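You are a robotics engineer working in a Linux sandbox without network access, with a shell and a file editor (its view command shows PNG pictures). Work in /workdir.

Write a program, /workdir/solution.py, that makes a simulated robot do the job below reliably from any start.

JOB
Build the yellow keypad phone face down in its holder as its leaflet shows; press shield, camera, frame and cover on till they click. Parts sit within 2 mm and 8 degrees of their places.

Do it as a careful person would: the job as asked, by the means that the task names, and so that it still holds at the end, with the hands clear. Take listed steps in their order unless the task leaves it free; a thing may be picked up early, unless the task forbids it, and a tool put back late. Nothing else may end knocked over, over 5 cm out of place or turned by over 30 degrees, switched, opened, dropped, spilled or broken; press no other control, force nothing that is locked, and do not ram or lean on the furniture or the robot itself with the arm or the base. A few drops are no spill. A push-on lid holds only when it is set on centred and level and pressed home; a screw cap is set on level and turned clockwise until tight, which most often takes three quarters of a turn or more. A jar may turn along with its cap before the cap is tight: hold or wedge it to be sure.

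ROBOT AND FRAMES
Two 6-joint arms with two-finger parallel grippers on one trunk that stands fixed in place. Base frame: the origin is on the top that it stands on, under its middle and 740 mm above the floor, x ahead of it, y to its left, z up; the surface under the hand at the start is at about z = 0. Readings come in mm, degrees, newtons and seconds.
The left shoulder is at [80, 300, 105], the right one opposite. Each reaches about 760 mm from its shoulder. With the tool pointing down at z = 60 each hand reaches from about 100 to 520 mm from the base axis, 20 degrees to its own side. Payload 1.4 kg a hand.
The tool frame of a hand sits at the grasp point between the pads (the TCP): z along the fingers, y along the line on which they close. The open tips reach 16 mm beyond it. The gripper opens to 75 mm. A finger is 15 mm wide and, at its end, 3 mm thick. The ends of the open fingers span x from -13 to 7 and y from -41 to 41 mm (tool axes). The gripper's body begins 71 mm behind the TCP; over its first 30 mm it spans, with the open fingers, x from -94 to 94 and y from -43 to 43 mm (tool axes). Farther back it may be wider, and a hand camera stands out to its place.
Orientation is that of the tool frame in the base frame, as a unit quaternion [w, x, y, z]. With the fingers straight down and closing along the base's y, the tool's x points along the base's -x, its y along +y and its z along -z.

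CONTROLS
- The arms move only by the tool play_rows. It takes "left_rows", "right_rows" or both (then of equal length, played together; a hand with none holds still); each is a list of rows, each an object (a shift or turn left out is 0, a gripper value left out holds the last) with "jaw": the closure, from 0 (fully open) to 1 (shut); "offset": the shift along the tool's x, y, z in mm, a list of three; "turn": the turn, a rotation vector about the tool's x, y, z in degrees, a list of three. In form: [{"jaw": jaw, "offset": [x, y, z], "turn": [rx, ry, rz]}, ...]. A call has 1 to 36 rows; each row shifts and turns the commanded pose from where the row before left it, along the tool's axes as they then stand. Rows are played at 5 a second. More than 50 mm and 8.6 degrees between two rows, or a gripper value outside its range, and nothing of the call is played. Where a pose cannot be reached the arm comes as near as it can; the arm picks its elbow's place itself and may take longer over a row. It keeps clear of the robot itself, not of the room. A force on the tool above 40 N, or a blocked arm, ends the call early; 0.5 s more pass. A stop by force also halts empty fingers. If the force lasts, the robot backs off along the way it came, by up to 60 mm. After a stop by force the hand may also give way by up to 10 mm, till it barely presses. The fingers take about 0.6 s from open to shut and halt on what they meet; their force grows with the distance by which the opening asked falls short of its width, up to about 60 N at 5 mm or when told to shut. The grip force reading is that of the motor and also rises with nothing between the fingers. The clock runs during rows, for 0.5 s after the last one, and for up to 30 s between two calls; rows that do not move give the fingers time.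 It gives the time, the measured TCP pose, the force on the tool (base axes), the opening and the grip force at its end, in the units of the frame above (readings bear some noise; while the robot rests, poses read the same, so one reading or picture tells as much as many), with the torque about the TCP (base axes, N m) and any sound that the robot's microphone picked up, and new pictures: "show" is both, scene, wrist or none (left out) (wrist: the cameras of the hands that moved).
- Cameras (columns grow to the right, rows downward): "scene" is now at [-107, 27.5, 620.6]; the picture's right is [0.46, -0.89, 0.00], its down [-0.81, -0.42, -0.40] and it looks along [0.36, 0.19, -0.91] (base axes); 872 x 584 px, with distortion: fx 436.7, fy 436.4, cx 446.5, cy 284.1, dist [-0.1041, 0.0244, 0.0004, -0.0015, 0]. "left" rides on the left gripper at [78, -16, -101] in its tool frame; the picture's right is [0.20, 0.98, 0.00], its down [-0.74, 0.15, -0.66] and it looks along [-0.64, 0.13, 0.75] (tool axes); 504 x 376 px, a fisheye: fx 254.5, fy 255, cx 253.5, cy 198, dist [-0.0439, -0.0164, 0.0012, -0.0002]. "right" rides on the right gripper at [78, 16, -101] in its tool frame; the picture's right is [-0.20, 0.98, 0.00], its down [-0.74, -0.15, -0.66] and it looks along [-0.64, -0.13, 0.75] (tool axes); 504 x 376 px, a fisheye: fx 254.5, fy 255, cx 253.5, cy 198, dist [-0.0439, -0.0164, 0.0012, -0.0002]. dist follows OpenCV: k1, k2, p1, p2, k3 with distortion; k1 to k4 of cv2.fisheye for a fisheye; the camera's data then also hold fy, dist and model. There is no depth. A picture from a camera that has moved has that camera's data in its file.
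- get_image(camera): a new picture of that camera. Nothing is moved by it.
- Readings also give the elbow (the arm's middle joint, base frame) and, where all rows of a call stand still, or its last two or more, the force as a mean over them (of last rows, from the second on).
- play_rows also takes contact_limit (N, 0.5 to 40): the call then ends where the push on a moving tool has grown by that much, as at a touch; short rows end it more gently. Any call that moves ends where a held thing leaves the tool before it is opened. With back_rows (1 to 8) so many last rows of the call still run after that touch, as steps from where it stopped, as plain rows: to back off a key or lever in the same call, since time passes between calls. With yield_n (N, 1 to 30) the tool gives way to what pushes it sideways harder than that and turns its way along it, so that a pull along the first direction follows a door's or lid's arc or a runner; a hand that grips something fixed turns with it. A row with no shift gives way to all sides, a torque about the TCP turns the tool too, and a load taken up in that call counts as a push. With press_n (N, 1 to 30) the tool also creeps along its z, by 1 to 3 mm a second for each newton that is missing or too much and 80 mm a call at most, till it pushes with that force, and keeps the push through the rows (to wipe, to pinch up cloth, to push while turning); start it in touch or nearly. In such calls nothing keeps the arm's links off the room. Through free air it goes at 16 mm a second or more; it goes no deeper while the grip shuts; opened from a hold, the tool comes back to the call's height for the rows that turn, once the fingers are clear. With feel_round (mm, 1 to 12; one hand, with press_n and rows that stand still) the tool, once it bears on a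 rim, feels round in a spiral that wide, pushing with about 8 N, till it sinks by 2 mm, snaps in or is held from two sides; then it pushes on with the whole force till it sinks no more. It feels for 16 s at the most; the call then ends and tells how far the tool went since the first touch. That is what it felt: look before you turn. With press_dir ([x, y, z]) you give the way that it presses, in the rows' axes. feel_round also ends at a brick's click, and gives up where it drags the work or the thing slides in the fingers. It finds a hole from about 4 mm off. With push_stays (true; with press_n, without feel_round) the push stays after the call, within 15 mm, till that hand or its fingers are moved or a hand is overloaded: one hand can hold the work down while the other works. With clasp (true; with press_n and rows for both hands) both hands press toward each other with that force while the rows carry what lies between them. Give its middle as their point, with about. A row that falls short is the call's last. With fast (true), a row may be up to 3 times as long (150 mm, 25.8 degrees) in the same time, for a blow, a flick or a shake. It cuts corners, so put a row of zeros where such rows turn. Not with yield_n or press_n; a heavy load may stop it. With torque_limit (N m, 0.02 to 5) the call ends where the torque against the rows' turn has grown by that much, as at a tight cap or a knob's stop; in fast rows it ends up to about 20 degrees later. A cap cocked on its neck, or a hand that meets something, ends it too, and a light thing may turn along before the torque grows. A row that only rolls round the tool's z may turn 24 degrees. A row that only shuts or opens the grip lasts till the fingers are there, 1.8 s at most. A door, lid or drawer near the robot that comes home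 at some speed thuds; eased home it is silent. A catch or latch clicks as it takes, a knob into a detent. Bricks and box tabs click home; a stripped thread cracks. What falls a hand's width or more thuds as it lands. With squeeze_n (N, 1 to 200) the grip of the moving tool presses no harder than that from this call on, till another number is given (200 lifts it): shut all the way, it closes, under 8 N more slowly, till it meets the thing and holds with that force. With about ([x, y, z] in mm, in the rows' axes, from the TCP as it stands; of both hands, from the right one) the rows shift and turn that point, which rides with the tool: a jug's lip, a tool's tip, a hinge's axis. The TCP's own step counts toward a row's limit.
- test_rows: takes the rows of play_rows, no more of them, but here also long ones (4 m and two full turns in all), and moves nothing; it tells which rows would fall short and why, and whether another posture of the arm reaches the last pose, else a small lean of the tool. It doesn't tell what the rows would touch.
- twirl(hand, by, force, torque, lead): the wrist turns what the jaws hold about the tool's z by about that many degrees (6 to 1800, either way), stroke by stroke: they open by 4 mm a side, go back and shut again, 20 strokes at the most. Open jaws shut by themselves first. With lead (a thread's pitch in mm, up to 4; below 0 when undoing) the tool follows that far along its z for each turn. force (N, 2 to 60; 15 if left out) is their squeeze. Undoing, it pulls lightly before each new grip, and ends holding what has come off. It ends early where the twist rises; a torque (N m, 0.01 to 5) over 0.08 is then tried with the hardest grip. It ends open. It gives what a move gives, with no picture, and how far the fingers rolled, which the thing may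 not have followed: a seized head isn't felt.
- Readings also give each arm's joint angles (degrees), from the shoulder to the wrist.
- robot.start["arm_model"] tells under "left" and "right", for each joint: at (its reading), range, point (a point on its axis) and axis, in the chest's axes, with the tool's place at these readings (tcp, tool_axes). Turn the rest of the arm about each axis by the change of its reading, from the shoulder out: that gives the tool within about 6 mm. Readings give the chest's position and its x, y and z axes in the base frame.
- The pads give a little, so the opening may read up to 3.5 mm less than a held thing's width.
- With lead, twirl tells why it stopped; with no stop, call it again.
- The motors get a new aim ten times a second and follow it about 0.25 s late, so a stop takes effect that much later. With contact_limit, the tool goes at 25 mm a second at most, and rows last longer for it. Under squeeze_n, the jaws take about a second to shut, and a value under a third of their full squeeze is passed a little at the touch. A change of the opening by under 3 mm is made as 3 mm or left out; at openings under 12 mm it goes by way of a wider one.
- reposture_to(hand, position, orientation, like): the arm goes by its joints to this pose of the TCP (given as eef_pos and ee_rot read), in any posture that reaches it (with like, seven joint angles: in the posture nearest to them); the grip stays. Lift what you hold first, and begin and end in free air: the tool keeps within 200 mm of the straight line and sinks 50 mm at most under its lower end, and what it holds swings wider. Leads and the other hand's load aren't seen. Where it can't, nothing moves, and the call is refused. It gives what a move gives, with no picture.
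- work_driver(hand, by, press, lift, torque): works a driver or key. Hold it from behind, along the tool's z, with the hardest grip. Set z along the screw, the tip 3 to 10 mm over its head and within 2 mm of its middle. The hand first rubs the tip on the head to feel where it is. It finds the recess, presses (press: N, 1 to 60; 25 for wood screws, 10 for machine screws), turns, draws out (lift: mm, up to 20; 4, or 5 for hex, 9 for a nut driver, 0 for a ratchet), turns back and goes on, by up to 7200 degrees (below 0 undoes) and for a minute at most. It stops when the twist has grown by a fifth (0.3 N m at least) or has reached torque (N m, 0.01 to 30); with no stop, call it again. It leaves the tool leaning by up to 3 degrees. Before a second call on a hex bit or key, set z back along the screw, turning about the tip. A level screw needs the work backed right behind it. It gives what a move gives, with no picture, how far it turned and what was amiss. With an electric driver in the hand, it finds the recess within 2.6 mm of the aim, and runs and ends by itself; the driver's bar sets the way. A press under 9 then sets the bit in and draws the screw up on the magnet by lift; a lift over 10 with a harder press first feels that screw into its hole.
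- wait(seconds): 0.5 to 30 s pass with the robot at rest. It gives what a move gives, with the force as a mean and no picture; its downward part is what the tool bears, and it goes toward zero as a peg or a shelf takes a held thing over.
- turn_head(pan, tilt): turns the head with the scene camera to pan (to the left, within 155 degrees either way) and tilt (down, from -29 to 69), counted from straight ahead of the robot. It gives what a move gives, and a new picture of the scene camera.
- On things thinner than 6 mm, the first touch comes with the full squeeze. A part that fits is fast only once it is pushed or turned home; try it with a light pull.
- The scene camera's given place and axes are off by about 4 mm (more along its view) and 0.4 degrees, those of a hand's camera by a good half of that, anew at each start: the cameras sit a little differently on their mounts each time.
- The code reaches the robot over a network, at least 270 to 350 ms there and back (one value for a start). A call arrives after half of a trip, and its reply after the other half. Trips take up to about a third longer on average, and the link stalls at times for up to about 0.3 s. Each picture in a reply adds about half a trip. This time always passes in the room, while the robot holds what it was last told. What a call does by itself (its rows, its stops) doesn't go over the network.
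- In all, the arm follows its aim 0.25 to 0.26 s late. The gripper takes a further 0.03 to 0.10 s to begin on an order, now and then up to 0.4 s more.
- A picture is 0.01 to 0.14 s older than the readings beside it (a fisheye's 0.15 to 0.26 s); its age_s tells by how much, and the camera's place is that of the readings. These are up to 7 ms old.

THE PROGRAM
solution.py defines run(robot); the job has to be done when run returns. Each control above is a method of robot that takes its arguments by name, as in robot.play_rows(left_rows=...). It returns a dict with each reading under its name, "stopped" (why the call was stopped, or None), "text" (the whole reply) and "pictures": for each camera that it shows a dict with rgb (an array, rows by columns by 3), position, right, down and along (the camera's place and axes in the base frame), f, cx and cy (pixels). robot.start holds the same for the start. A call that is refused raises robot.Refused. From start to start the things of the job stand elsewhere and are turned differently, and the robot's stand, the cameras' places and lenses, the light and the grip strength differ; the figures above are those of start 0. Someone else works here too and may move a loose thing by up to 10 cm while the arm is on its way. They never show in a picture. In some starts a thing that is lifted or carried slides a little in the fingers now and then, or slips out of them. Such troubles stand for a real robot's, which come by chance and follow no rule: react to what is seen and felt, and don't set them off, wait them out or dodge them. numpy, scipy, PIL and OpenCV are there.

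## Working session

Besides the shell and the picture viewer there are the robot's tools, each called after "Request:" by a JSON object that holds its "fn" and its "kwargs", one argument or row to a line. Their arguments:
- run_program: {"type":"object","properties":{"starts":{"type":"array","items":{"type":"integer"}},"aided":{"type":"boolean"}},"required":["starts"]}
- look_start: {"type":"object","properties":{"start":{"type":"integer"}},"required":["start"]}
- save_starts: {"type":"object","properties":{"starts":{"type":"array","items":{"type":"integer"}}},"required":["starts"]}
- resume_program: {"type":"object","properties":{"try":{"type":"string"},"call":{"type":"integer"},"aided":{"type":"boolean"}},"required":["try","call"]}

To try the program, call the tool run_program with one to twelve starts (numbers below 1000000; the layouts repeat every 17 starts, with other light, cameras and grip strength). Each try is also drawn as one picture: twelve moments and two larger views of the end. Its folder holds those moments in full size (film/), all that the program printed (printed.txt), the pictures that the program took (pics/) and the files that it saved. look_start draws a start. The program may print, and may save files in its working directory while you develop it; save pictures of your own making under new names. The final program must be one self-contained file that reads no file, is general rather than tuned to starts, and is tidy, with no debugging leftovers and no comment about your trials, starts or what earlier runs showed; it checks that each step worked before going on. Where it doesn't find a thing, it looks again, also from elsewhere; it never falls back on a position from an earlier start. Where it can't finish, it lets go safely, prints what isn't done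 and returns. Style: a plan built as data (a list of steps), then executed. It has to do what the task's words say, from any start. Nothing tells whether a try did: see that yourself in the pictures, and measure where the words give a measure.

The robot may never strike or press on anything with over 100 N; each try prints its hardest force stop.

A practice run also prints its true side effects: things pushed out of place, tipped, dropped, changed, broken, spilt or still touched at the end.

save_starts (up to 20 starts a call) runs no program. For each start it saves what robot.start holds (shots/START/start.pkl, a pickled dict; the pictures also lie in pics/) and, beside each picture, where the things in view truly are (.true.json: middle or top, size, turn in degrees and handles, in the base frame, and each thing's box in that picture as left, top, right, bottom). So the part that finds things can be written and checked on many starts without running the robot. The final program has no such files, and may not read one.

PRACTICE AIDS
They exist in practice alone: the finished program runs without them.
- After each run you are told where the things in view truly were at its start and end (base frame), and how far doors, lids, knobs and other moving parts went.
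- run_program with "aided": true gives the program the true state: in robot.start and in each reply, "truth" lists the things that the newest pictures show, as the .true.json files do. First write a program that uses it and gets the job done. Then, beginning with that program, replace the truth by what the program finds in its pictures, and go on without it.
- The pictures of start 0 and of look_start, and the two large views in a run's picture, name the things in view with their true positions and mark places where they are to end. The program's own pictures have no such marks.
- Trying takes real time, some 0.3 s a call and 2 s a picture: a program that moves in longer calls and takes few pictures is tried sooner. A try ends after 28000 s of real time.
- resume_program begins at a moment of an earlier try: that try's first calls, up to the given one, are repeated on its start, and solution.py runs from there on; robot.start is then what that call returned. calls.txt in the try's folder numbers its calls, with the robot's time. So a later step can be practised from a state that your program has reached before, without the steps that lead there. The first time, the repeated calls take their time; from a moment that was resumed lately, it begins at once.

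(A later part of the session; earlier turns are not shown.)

```bash
cd /workdir/dev; cat mk.sh; wc -l src/*.py; cat src/l_parts.py
```

```text
#!/bin/bash
cd /workdir/dev; python - "$@" <<'PY'
import glob,sys
open('../solution.py','w').write('\n\n'.join(open(f).read() for f in sorted(glob.glob('src/*.py'))+sys.argv[1:]))
PY
python -m py_compile ../solution.py
grep -q "^def run" ../solution.py || echo NO RUN; python -m pyflakes ../solution.py 2>/dev/null | head
    16 src/0_head.py
    75 src/a_geom.py
    70 src/b_shape.py
   317 src/c_vision.py
    65 src/d_chain.py
   242 src/e_things.py
    93 src/f_map.py
   225 src/g_hand.py
   120 src/h_sight.py
   134 src/i_bench.py
   241 src/j_find.py
   185 src/k_moves.py
   200 src/l_parts.py
   215 src/m_job.py
  2198 total
# ---------------------------------------------------------------- handling parts


def nearest_seat(world, name):
    part = PARTS[name]
    return flat(*part.seat, np.round(yaw_of(world.pose(name, part.host)) / part.same) * part.same)


def lie_of(world, name):
    """How a part lies in the frame of its seat."""
    return inv(nearest_seat(world, name)) @ world.pose(name, PARTS[name].host)


def pick(bench, move):
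    """Takes a part by its sides and lifts it."""
    world, hand, name, grasp, part = bench.world, move.hand, move.name, move.grasp, PARTS[move.name]
    axis, planned = grasp.kind[0], world.places[name]
    width, window = part.size[axis], (part.tips[1] - part.tips[0]) / 2

    def goal():
        return world.pose(name) @ grasp.hold

    relief, sweep = Relief(world), finger_sweep(width - 6, grasp.opening + 6)
    hover = 6.5 - min(0.0, *(relief.gaps(goal() @ pose((x, 0, 0)), sweep).min() for x in (-3, 3)))
    bench.travel(hand, goal(), hover + 19, opening=grasp.opening)
    if not bench.look(hand, name, slack=doubt_of(4, 4, 0.3, 0.3, 0.3, 5)):
        raise Gone(f"the {name} is not where it was")
    if np.linalg.norm((world.places[name] - planned)[:2, 3]) > 4:
        raise Trouble(f"the {name} has shifted")
    hand.drive(hand.stance(goal()) + hand.shoulder(hover), look=True)
    for _ in range(4):
        if not bench.look(hand, name):
            raise Gone(f"the {name} is not where it was")
        if hand.trim(goal(), (grasp.opening - width) / 8, 2.0):
            break
    on_floor = grasp.clearance < 2.5 and world.parents[name] != part.host
    if on_floor:
        hand.sink(hand.place[2, 3] - goal()[2, 3] + grasp.clearance + 1, look=True)
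        bench.look(hand, name)
        bench.feel(hand, name, raised(grasp.hold, -grasp.clearance), 2.5)
    if not on_floor or grasp.clearance > window + 0.1 or abs(hand.place[2, 3] - goal()[2, 3] + grasp.clearance) > 1:
        too_high = 0
        for attempt in itertools.count():
            slack = window + 0.08 * max(attempt - 3, 0)
            if hand.trim(goal(), 0.9 + 0.05 * attempt, 1.0 + 0.1 * attempt, (-slack, slack)):
                break
            seen = bench.look(hand, name)
            too_high = too_high + 1 if hand.place[2, 3] > goal()[2, 3] + slack + 0.3 else 0
            blocked = too_high > 3 or attempt and hand.place[2, 3] > goal()[2, 3] + 6
            if not seen or blocked or attempt > 10 or tilt_of(inv(goal()) @ hand.place) > 6:
                raise Missed(f"the fingers do not get round the {name}")
    say('  pick err', err(hand, goal()))
    for spare in (3.6, 0.3, 3.5, 0.1) if part.card else ():     # centres it between the fingers
        hand.grip(width + spare)
    hand.grip(0, part.squeeze)
    if not grasp.least < hand.width < width + 1.5:
        raise Missed(f"the fingers did not close on the {name}")
    order = [0, 1, 2, 3, 4, 5] if axis else [1, 0, 2, 4, 3, 5]
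    world.hand_to(name, hand.side)
    world.loosen(name, doubt_of(*np.array([0.3, 3, 0.2, 3, 0.7, 5])[order]))
    world.measure(hand.side, name, inv(grasp.hold), np.array([99, 0.1, 99, 0.3, 99, 0.3])[order])
    hand.holding = name
    hand.drive(hand.over(hand.angles, 25), [hand.angles + hand.shoulder(8)], look=True)
    if hand.width < width - 3.5:
        raise Missed(f"the {name} did not come up with the fingers")
    bench.look(hand, name)
    say('  in hand', step_of(inv(grasp.hold) @ world.pose(hand.side, name)), hand.width)


def insert(bench, move):
    """Lines the held part up over its seat by sight, sets it down there and lets go."""
    world, hand, name, part, seat = bench.world, move.hand, move.name, PARTS[move.name], move.berth.place

    def goal(rise=0.0):
        return raised(world.pose(part.host) @ seat @ world.pose(hand.side, name), rise)

    for rise in (22, 34):
        bench.travel(hand, goal(), rise)
        if bench.look(hand, part.host, name, slack=SHIFTED):
            break
    else:
        raise Trouble(f"the {name} and the {part.host} are not both to be seen")
    say('  in hand', step_of(inv(move.grasp.hold) @ world.pose(hand.side, name)), hand.width)
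    hand.drive(hand.stance(goal(part.depth)) + hand.shoulder(12), look=True)
    bench.look(hand, part.host, name)
    hand.drive(hand.stance(goal(part.depth)) + hand.shoulder(6), look=True)
    for jitter in ((0, 0), (0, 0), (0.5, 0), (-0.5, 0), None):
        for attempt in range(8):
            bench.look(hand, part.host)
            within = part.play * (0.45 + 0.04 * attempt)
            if hand.trim(pose((*(jitter or (0, 0)), 0)) @ goal(part.depth), within, np.degrees(2 * within / max(part.size[:2]))):
                break
        say('  lined', step_of(inv(seat) @ world.pose(name, part.host)), attempt)
        hand.sink(hand.place[2, 3] - goal()[2, 3], look=True)
        bench.look(hand, part.host, name)
        lie = inv(seat) @ world.pose(name, part.host)
        ray = lie[:3, 3] - (inv(seat) @ world.pose(hand.camera, part.host))[:3, 3]
        offset = lie[:2, 3] + ray[:2] / ray[2] * (np.clip(lie[2, 3], 0, part.depth + part.proud + 2 * part.card) - lie[2, 3])
        floor = (world.pose(part.host) @ seat)[2, 3] + 1.0 + 0.6 * part.tiny
        low = lie[2, 3] < 0.7 * part.depth + part.proud + 2.5 * part.card or hand.place[2, 3] < floor
        say('  down ', step_of(lie), offset, low, hand.reply[hand.side + '_contact_force'], true(name))
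        if jitter is None or low and np.abs(offset).max() < part.play + 0.15:
            break
        hand.rise(7, look=True)
    release(bench, move, min(max(12.2, part.size[move.grasp.kind[0]] + 4.5), part.room))


def lay_down(bench, move):
    """Sets the held part down on a rack."""
    world, hand, name, berth = bench.world, move.hand, move.name, move.berth

    def goal():
        return world.pose(berth.host) @ berth.place @ landing(name, move.grasp.hold, berth.tip) @ world.pose(hand.side, name)

    bench.travel(hand, goal(), 22)
    bench.look(hand, berth.host, name)
    hand.drive(hand.stance(goal()) + hand.shoulder(8), look=True)
    for _ in range(3):
        bench.look(hand, berth.host)
        if hand.trim(goal(), 0.7, 3):
            break
    hand.sink(hand.place[2, 3] - goal()[2, 3])
    release(bench, move, max(14, PARTS[name].size[move.grasp.kind[0]] + 8))
    world.put(name, berth.host, berth.place, doubt_of(1.5, 1.5, 0.15, 0.3, 0.3, 4))


def release(bench, move, opening):
    """Takes the strain off the hand, lets go of the held part and draws the fingers up clear of it."""
    hand = move.hand
    hand.play([hand.ease()] * 2)
    hand.grip(opening)
    bench.world.hand_to(move.name, move.berth.host)
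    hand.holding = None
    hand.rise(16, pace=0.2)


def misfit(world, name, proud):
    """How far a part is from lying flat in its seat, as a multiple of what pictures may be wrong by."""
    part, lie = PARTS[name], lie_of(world, name)
    top = carry(lie, (0, 0, part.size[2]))
    rise = top[2] - part.size[2] - proud + np.abs(lie[2, :2]) @ np.maximum(np.divide(part.size[:2], 2) - 4, 3.5)
    excess = max(rise - 0.55 * part.tiny, 1.25 * (np.abs(top[:2]).max() - part.play))
    return excess / (0.48 + 0.012 * radius_of(name) + 0.6 * bool(part.proud))


def pin(world, name, proud=0.0):
    """Takes a part to lie flat in its seat, as near to where it was seen as its play allows."""
    part, lie = PARTS[name], lie_of(world, name)
    x, y = np.clip(carry(lie, (0, 0, part.size[2]))[:2], -part.play, part.play)
    twist = np.degrees(2 * part.play / max(part.size[:2]))
    place = nearest_seat(world, name) @ flat(x, y, proud, np.clip(yaw_of(lie), -twist, twist))
    world.put(name, part.host, place, doubt_of(0.3, 0.3, 0.03, 0.02, 0.02, twist / 2))


def inspect(bench, names, clicked, allowed):
    """Looks at parts in the phone from three sides, and returns those whose misfit is more than allowed."""
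    world, proud = bench.world, {name: PARTS[name].proud * (name not in clicked) for name in names}
    for name in names:
        tilt = np.degrees(1.2 / np.array(PARTS[name].size[1::-1]))
        world.put(name, PARTS[name].host, raised(nearest_seat(world, name), proud[name]), doubt_of(1, 1, 1, *tilt, 2 * tilt.min()))
    world.loosen("shell", doubt_of(0.4, 0.4, 0, 0, 0, 0.3))
    middle = np.mean([world.pose(name)[:3, 3] for name in names], axis=0)
    hand, views, bad = bench.hover(middle, CLEAR - middle[2]), Counter(), []
    for _ in bench.circle(hand):
        views.update(name for name, found in bench.sight(hand, names, SHIFTED).items() if found.taken)
    for name in names:
        say('RESULT', name, step_of(lie_of(world, name)), 'misfit', misfit(world, name, proud[name]), views[name], true(name))
        if views[name] < 2 or misfit(world, name, proud[name]) > allowed:
            bad.append(name)
        else:
            pin(world, name, proud[name])
    return bad


def coax(bench, name):
    """Sets the shut fingers on a part that rests on its guides, and drags it along till it drops in and stops."""
    world, part = bench.world, PARTS[name]
    hand, stand = bench.fingertip(name, (0, 0, part.size[2]))
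    offset = (world.pose(part.host) @ nearest_seat(world, name))[:2, :2] @ lie_of(world, name)[:2, 3]
    bench.touch(hand, name, stand)
    start, way = hand.place[:2, 3], -offset / np.linalg.norm(offset)
    for force in (1.0, 2.0, 3.0, 4.0, 5.0):
        hand.play([hand.leaning(np.r_[force * way, -4.0])] * 4, pace=0.3, look=True)
        say('  drag', force, offset, hand.place[:2, 3] - start, hand.place[2, 3], hand.reply[hand.side + '_contact_force'], true(name))
        if (hand.place[:2, 3] - start) @ way > np.linalg.norm(offset) + 1:
            break
    hand.play([hand.ease()] * 2, pace=0.3)
    hand.rise(16, pace=0.3)


def press(bench, name, spot, clicked):
    """Presses on a spot of a part with the shut fingers, harder and harder, until `clicked()` holds."""
    hand, stand = bench.fingertip(name, spot)
    bench.touch(hand, name, stand)
    for force in (8, 14, 20, 26, 32):
        if not clicked():
            hand.play([hand.leaning(np.array([0, 0, -force]))] * 4, pace=0.3)
            say('  press', force, err(hand, bench.world.pose(name) @ stand), hand.reply[hand.side + '_contact_force'], sounds(hand.reply))
    hand.play([hand.ease()] * 2, pace=0.3)
    hand.rise(16, pace=0.3)
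```

```bash
cd /workdir/dev; cat src/m_job.py; cat x_dev.py; cat x_coax.py; cat hy.py
```

```text
# ---------------------------------------------------------------- the job

PLAN = [
    ("survey",), ("take_stock",), ("gauge_fingers",),
    ("fit", "shell"),
    ("fit", "earpiece"), ("fit", "keypad"), ("fit", "display"), ("check", "shell", "earpiece", "keypad", "display"),
    ("fit", "board"),
    ("fit", "camera"), ("press", "camera"), ("fit", "shield"), ("press", "shield"),
    ("fit", "motor"), ("fit", "lamp"),
    ("fit", "sim"), ("fit", "speaker"), ("check", "motor", "lamp", "sim", "speaker"),
    ("fit", "frame"), ("press", "frame", "motor", "lamp", "sim", "speaker"),
    ("fit", "battery"),
    ("fit", "cover"), ("press", "cover"), ("check", "shell"),
]


class Job:
    """The steps of the plan. Each returns once it has worked, and raises Stuck if it cannot be done."""

    def __init__(self, robot):
        self.bench = Bench(robot)
        self.world, self.finder = self.bench.world, Finder(self.bench)
        self.move = self.origin = None          # the move that is under way, and the place where it began
        self.clicked, self.clicks_before, self.insertions = set(), {}, Counter()

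    def survey(self):
        """Learns how the hands' cameras sit, and finds holder and racks with the head's camera."""
        bench, world = self.bench, self.world
        for hand in bench.hands:
            observe_fingers(world, hand)
            bench.park(hand)
            for opening in (45, 18):
                hand.grip(opening, look=True)
                observe_fingers(world, hand)
        for pan, tilt in ((0, 62), (25, 60), (-25, 60), (0, 48)):
            picture = Picture(bench.robot.turn_head(pan=pan, tilt=tilt)["pictures"]["scene"], "scene")
            world.put("scene", None, picture.read, doubt_of(4, 4, 5, 0.4, 0.4, 0.4))
            if all([name in world.places or self.spot_fixture(picture, name) for name in FIXTURES]):
                return
        raise Stuck("the holder and both racks are not to be seen")

    def spot_fixture(self, picture, name):
        world, doubt = self.world, doubt_of(10, 10, 0.2, 0.05, 0.05, 3)
        stock = [part for part in PARTS if PARTS[part].rack == name]
        world.put(name, None, flat(340, 0, 0, -90), doubt)
        for part in stock:
            world.put(part, name, flat(*PARTS[part].slot, RACK_TOP), doubt_of(0.4, 0.4, 0.1, 0.2, 0.2, 0.7))
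        for _, thing in search(picture, Shape(assemble(world, name)), world.pose(name, "scene"), 460, range(-40, 41, 4), 3.0):
            place = world.pose("scene") @ thing
            world.put(name, None, flat(*place[:2, 3], 0, yaw_of(place)), doubt)
            found = observe(world, picture, name, None)
            if found.taken and found.likeness > SURE:
                return True
        for thing in stock + [name]:
            world.forget(thing)
        return False

    def take_stock(self):
        """Looks over the racks, and takes the parts that are not in their slots off the map."""
        bench, world = self.bench, self.world
        for rack, spots in RACK_HALVES.items():
            likeness = dict.fromkeys(world.children(rack), 0.0)
            for spot in spots:
                view = bench.view(bench.hover(carry(world.pose(rack), spot), HIGH))
                for name in likeness:
                    likeness[name] = max(likeness[name], observe(world, view, name, None).likeness)
            say('stock', {name: round(value, 2) for name, value in likeness.items()})
            for name in likeness:
                if likeness[name] < 0.35:
                    world.forget(name)

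    def gauge_fingers(self):
        """Each hand touches some flat tops within its reach, to learn where its fingers end."""
        bench = self.bench
        for hand in sorted(bench.hands, key=lambda hand: hand is not bench.active):
            for name, spot in (("battery", (0, 0, 5.3)), ("holder", (0, 0, 22)), ("board", (0, 10, 1.3))):
                try:
                    stand = bench.fingertip(name, spot, [hand])[1] if name in self.world.places else None
                    if stand is not None and tilt_of(stand) < 12:
                        bench.touch(hand, name, stand)
                        bench.feel(hand, name, stand, 1.6)
                        hand.rise(16)
                except Trouble:
                    self.recover()

    def fit(self, name):
        """Puts a part in its seat from wherever it lies, and goes on until it is seen to sit well."""
        misses = Counter()
        for _ in range(14):
            try:
                posture = self.finder.find(name)
                if self.at_seat(posture) and not inspect(self.bench, [name], self.clicked, self.allowed(name)):
                    return
                self.shift(posture, misses)
            except Trouble as trouble:
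                self.recover(trouble)
        raise Stuck(f"the {name} does not go into its seat")

    def allowed(self, name):
        """The misfit that passes: a part that looks a shade off each time that it is put in does sit well."""
        return min(1 + 0.25 * max(self.insertions[name] - 1, 0), 1.75)

    def at_seat(self, posture):
        part = PARTS[posture]
        if part.host not in self.world.places:
            return False
        lie = step_of(lie_of(self.world, posture))
        return self.world.parents[posture] == part.host or np.abs(lie[:3]).max() < 3 and np.abs(lie[3:]).max() < 10

    def shift(self, posture, misses, final=True):
        """Takes a part a move nearer to its seat, or just to a rack, unless a neighbour has to be moved out of the way first."""
        bench, planner = self.bench, Planner(self.bench, posture, misses)
        move = planner.plan(final)
        if move is None or move.cost > 2 * EASY:
            move = planner.clearing(move) or move
        if move is None:
            self.finder.lose(posture)
            raise Trouble(f"no hand can take the {posture}")
        say(move.hand.side, move.name, 'kind', move.grasp.kind, 'hold', step_of(move.grasp.hold), 'open', move.grasp.opening, 'clear', move.grasp.clearance, 'to', move.berth.host, step_of(move.berth.place), 'tip', move.berth.tip, 'cost', move.cost)
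        self.move, self.origin = move, Berth("holder", self.world.pose(move.name, "holder"))
        self.clicks_before[move.name] = self.clicks()
        try:
            pick(bench, move)
        except Missed:
            misses[move.grasp.kind] += 1
            raise
        if move.berth.seat:
            insert(bench, move)
            self.insertions[move.name] += 1
        else:
            lay_down(bench, move)
            if not PARTS[move.name].host or tilt_of(landing(move.name, move.grasp.hold, 0)) > 6:
                self.finder.lose(move.name, close_by=True)

    def check(self, *names):
        """Looks over parts again before they are covered, and puts right those that have been disturbed."""
        for name in inspect(self.bench, names, self.clicked, 1.5):
            self.fit(name)

    def clicks(self):
        return sum(hand.clicks for hand in self.bench.hands)

    def press(self, name, *beneath):
        """Presses a part till it clicks. One that does not is taken out, what is beneath it checked, and put in again."""
        def clicked():
            return self.clicks() > self.clicks_before.setdefault(name, self.clicks())

        for _ in range(4):
            try:
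                for spot in PARTS[name].spots * 2:
                    if not clicked():
                        press(self.bench, name, spot, clicked)
                say('PRESSED', name, clicked())
                if not clicked():
                    self.shift(name, Counter(), final=not beneath)
                    if beneath:
                        self.check(*beneath)
            except Trouble as trouble:
                self.recover(trouble)
            if clicked() and name in self.world.places:
                self.clicked.add(name)
                return pin(self.world, name)
            self.fit(name)
        raise Stuck(f"the {name} does not click")

    def recover(self, trouble=None):
        """Gets the hand empty and clear of the work, and the map right about what it held."""
        say('TROUBLE', trouble)
        if isinstance(trouble, (Gone, Missed)):
            self.finder.lose(self.move.name, close_by=isinstance(trouble, Missed) and not self.move.hand.holding)
            self.move.hand.holding = None
        for _ in range(3):
            with contextlib.suppress(Trouble):
                return self.bench.active and self.free(self.bench.active)

    def free(self, hand):
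        hand.play([hand.ease()] * 3, pace=0.5)
        if hand.holding and hand.width > PARTS[hand.holding].size[self.move.grasp.kind[0]] - 3.5:
            self.put_aside()
        elif hand.holding:
            self.finder.lose(hand.holding)
            hand.holding = None
        if hand.width > 1.5 and hand.reply[hand.side + "_grasp_force"] > 5:
            hand.grip(max(12.2, hand.width + 4.5))
        if hand.place[2, 3] < CLEAR - 5:
            hand.drive(hand.over(hand.angles, CLEAR - hand.place[2, 3]), [hand.angles + hand.shoulder(8)], pace=0.5)

    def put_aside(self):
        """Lays the held part down on a rack, or else where it came from, so that it can be taken anew."""
        bench, move = self.bench, self.move
        hand, planner = move.hand, Planner(bench, move.name)
        hold = landing(move.name, move.grasp.hold, 0) @ move.grasp.hold
        berths = sorted(planner.stages(), key=lambda berth: berth.cost + planner.awkwardness(hand, planner.place_of(berth) @ hold))
        berth = next((berth for berth in berths if bench.reaches(hand, planner.place_of(berth) @ hold)), self.origin)
        self.world.put(move.name, hand.side, inv(move.grasp.hold), SHIFTED)
        lay_down(bench, Move(move.name, hand, move.grasp, berth))
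        self.finder.lose(move.name, close_by=True)

    def withdraw(self):
        """Leaves the hands empty and clear of the work."""
        self.recover()
        with contextlib.suppress(Trouble):
            self.bench.make_way(None)


def run(robot):
    job = Job(robot)
    for index, (step, *arguments) in enumerate(PLAN):
        say('=====', step, *arguments)
        try:
            getattr(job, step)(*arguments)
        except (Stuck, Trouble, robot.Refused) as trouble:
            print(f"Stopped: {trouble}. Not done:", ", ".join(" ".join(step) for step in PLAN[index:]))
            break
    job.withdraw()
# ---- development harness
import pickle, time, traceback, copy
np.set_printoptions(linewidth=220,suppress=True,precision=2)
NAMES={'shell':'front shell','keypad':'rubber keypad','display':'display module','earpiece':'blue earpiece','board':'circuit board','lamp':'torch lamp','motor':'vibration motor','speaker':'ringer speaker','sim':'sim card','battery':'green battery','shield':'shield can','camera':'square camera','frame':'inner frame','cover':'battery cover'}
CAP=globals().get("CAP",800); WALL=[]; LOG=[]; TRUTH={}; LINES=[]
def slim(o):
    d={k:v for k,v in o.items() if k!='pictures'}
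    d['pictures']={c:dict(p,rgb=cv2.imencode('.png',np.asarray(p['rgb']))[1].tobytes()) for c,p in (o.get('pictures') or {}).items()}
    return d
def say(*a):
    LINES.append('[%d] '%(len(LOG)-1)+' '.join(('%.2f'%x if isinstance(x,float) else str(x)) for x in a))
class Spy:
    def __init__(s,robot):
        s._r=robot; s.start=robot.start; s.Refused=robot.Refused; LOG.append(('start',{},slim(robot.start))); s._t(robot.start)
    def _t(s,o):
        for t in o.get('truth') or []: TRUTH[t['name']]=t
    def __getattr__(s,n):
        def f(**k):
            if len(LOG)>CAP: raise SystemError('call cap')
            t0=time.time(); o=getattr(s._r,n)(**k); WALL.append(time.time()-t0); LOG.append((n,k,slim(o))); s._t(o); return o
        return f
OBS=[]; T0=time.time()
_observe=observe
def observe(world,picture,name,hidden,without=None,*a,**k):
    g=world.pose(name,picture.camera); snap=(dict(world.parents),dict(world.places)); n0=len(LINES)
    f=_observe(world,picture,name,hidden,without,*a,**k)
    if not world.arms: return f
    OBS.append(dict(i=len(LOG)-1,camera=picture.camera,name=name,without=without,guess=g,fit=(f.place,f.information,f.match,f.seen),snap=snap,root=world.pose(root_of(world,name),picture.camera),hidden=None if hidden is None else np.packbits(hidden)))
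    if f.seen>0: say('   see',name,'m',f.match,'l',f.likeness,'v',f.seen,'s',float(getattr(f,'surprise',0)),step_of(inv(g)@f.place))
    return f
def finish():
    say('END cpu',time.process_time(),'wall in calls',sum(WALL),'all',time.time()-T0); print('calls',len(LOG),'troubles',sum('TROUBLE' in l for l in LINES)-1)
    open('lines.txt','w').write('\n'.join(LINES)+'\n'); pickle.dump((LOG,OBS),open('log.pkl','wb'))
def tpose(t): return flat(*t['centre'][:2],t['foot_top_z'][0],t['yaw'])
def sounds(o): return [l for l in o['text'].split('\n') if not l.startswith(('left','right','time','chest','head'))]
def err(h,goal): return np.r_[h.place[:3,3]-goal[:3,3],rotvec(h.place[:3,:3]@goal[:3,:3].T)]
def true(name):
    t=TRUTH.get(NAMES.get(name.split()[0]),{}); return [t.get(k) for k in('centre','foot_top_z','yaw','tilt')]
_run=run
def experiment(robot): _run(robot)
def run(real):
    robot=Spy(real)
    try: experiment(robot)
    except Exception: print(traceback.format_exc()[-500:]); say(traceback.format_exc())
    finish()
CAP=330
def experiment(robot):
    job=Job(robot); bench,world=job.bench,job.world
    job.survey(); job.take_stock(); job.gauge_fingers(); job.fit('shell'); job.fit('board')
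    rng=np.random.default_rng(int(abs(robot.start['left_eef_pos'][0])*10))
    for name in ('sim','motor','speaker'):
        say('=====',name)
        try:
            move=Planner(bench,name).plan()
            if not move.berth.seat: say('TRIAL staged'); continue
            a=rng.uniform(0,6.28); r=rng.uniform(1.3,2.2)
            move.berth.place=pose((r*np.cos(a),r*np.sin(a),0))@move.berth.place
            part=PARTS[name]; play=part.play; job.move=move
            pick(bench,move); part.play=1.0; d=part.depth; part.depth=4; insert(bench,move); part.play=play; part.depth=d
            say('TRIAL',name,'offset',r*np.cos(a),r*np.sin(a),'grip',move.grasp.kind)
            for k in range(3):
                if not inspect(bench,[name],set(),1.0): break
                coax(bench,name)
        except Trouble as t: job.recover(t)
from rp import *
from pics import load
import multiprocessing as mp, re, sys
def job(run):
    out=[]
    try: LOG,OBS=load(run)
    except Exception: return out
    for l in open(f'/workdir/runs/{run}/lines.txt'):
        m=re.match(r'\[(\d+)\] RESULT (\w+) \[(.*?)\] misfit (\S+) (\d) (\[.*\])',l)
        if not m or m[2] not in sys.argv[2].split(','): continue
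        i,name,tr=int(m[1]),m[2],eval(m[6]); part=PARTS[name]
        O={o['i']:o for o in OBS if o['name']==name and i-6<=o['i']<=i and o['snap'][0][name]==part.host and o['hidden'] is not None and o['fit'][3]>0.5}; O=list(O.values())[-3:]
        if len(O)<2: continue
        res={}
        for o in O:
            cam=o['camera'].split()[0]; P=Picture(unslim(LOG[o['i']][2]['pictures'][cam]),o['camera'])
            hidden=np.unpackbits(o['hidden'])[:P.hidden.size].reshape(P.hidden.shape)
            W=Map()
            for n in o['snap'][1]:
                if n in LOOKS: W.put(n,o['snap'][0][n],o['snap'][1][n],np.zeros((6,6)))
            seat=o['guess']@inv(W.places[name])@nearest_seat(W,name); back=(Shape(assemble(W,'holder',name)),o['root']); shape=Shape(LOOKS[name])
            cell=0.7*np.linalg.norm(seat[:3,3])/P.focal[0]
            H={'level':np.eye(4)}
            for ax,k in (('x',1),('y',0)):
                t=np.degrees(np.arcsin(1.8/(part.size[k]-1)))
                for s in (1,-1):
                    T=pose((0,0,part.size[k]/2*np.sin(np.radians(t))),turn(ax,s*t)); up=T[2,:2]/np.linalg.norm(T[2,:2]); T[:2,3]=up*1.3; H[ax+'+-'[s<0]]=T
            for h,T in H.items():
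                f=fit(P,shape,seat@T,doubt_of(0.6,0.6,0.1,0.3,0.3,3),cell,None,hidden,None,back,6)
                res.setdefault(h,[]).append((f.match,f.pattern,f.outline))
        r={h:np.mean(v,0) for h,v in res.items()}; b=max((h for h in r if h!='level'),key=lambda h:r[h][0])
        out.append(f"{run} {i} {name} true t{tr[3]} mf {m[4]} level {r['level'].round(2)} best {b} diff {(r[b]-r['level']).round(3)}")
    return out
if __name__=='__main__':
    runs=sorted(r.split('/')[-1] for p in sys.argv[1].split(',') for r in glob.glob('/workdir/runs/'+p+'*'))
    with mp.Pool(2) as P:
        for o in P.imap(job,runs):
            if o: print('\n'.join(o),flush=True)
```

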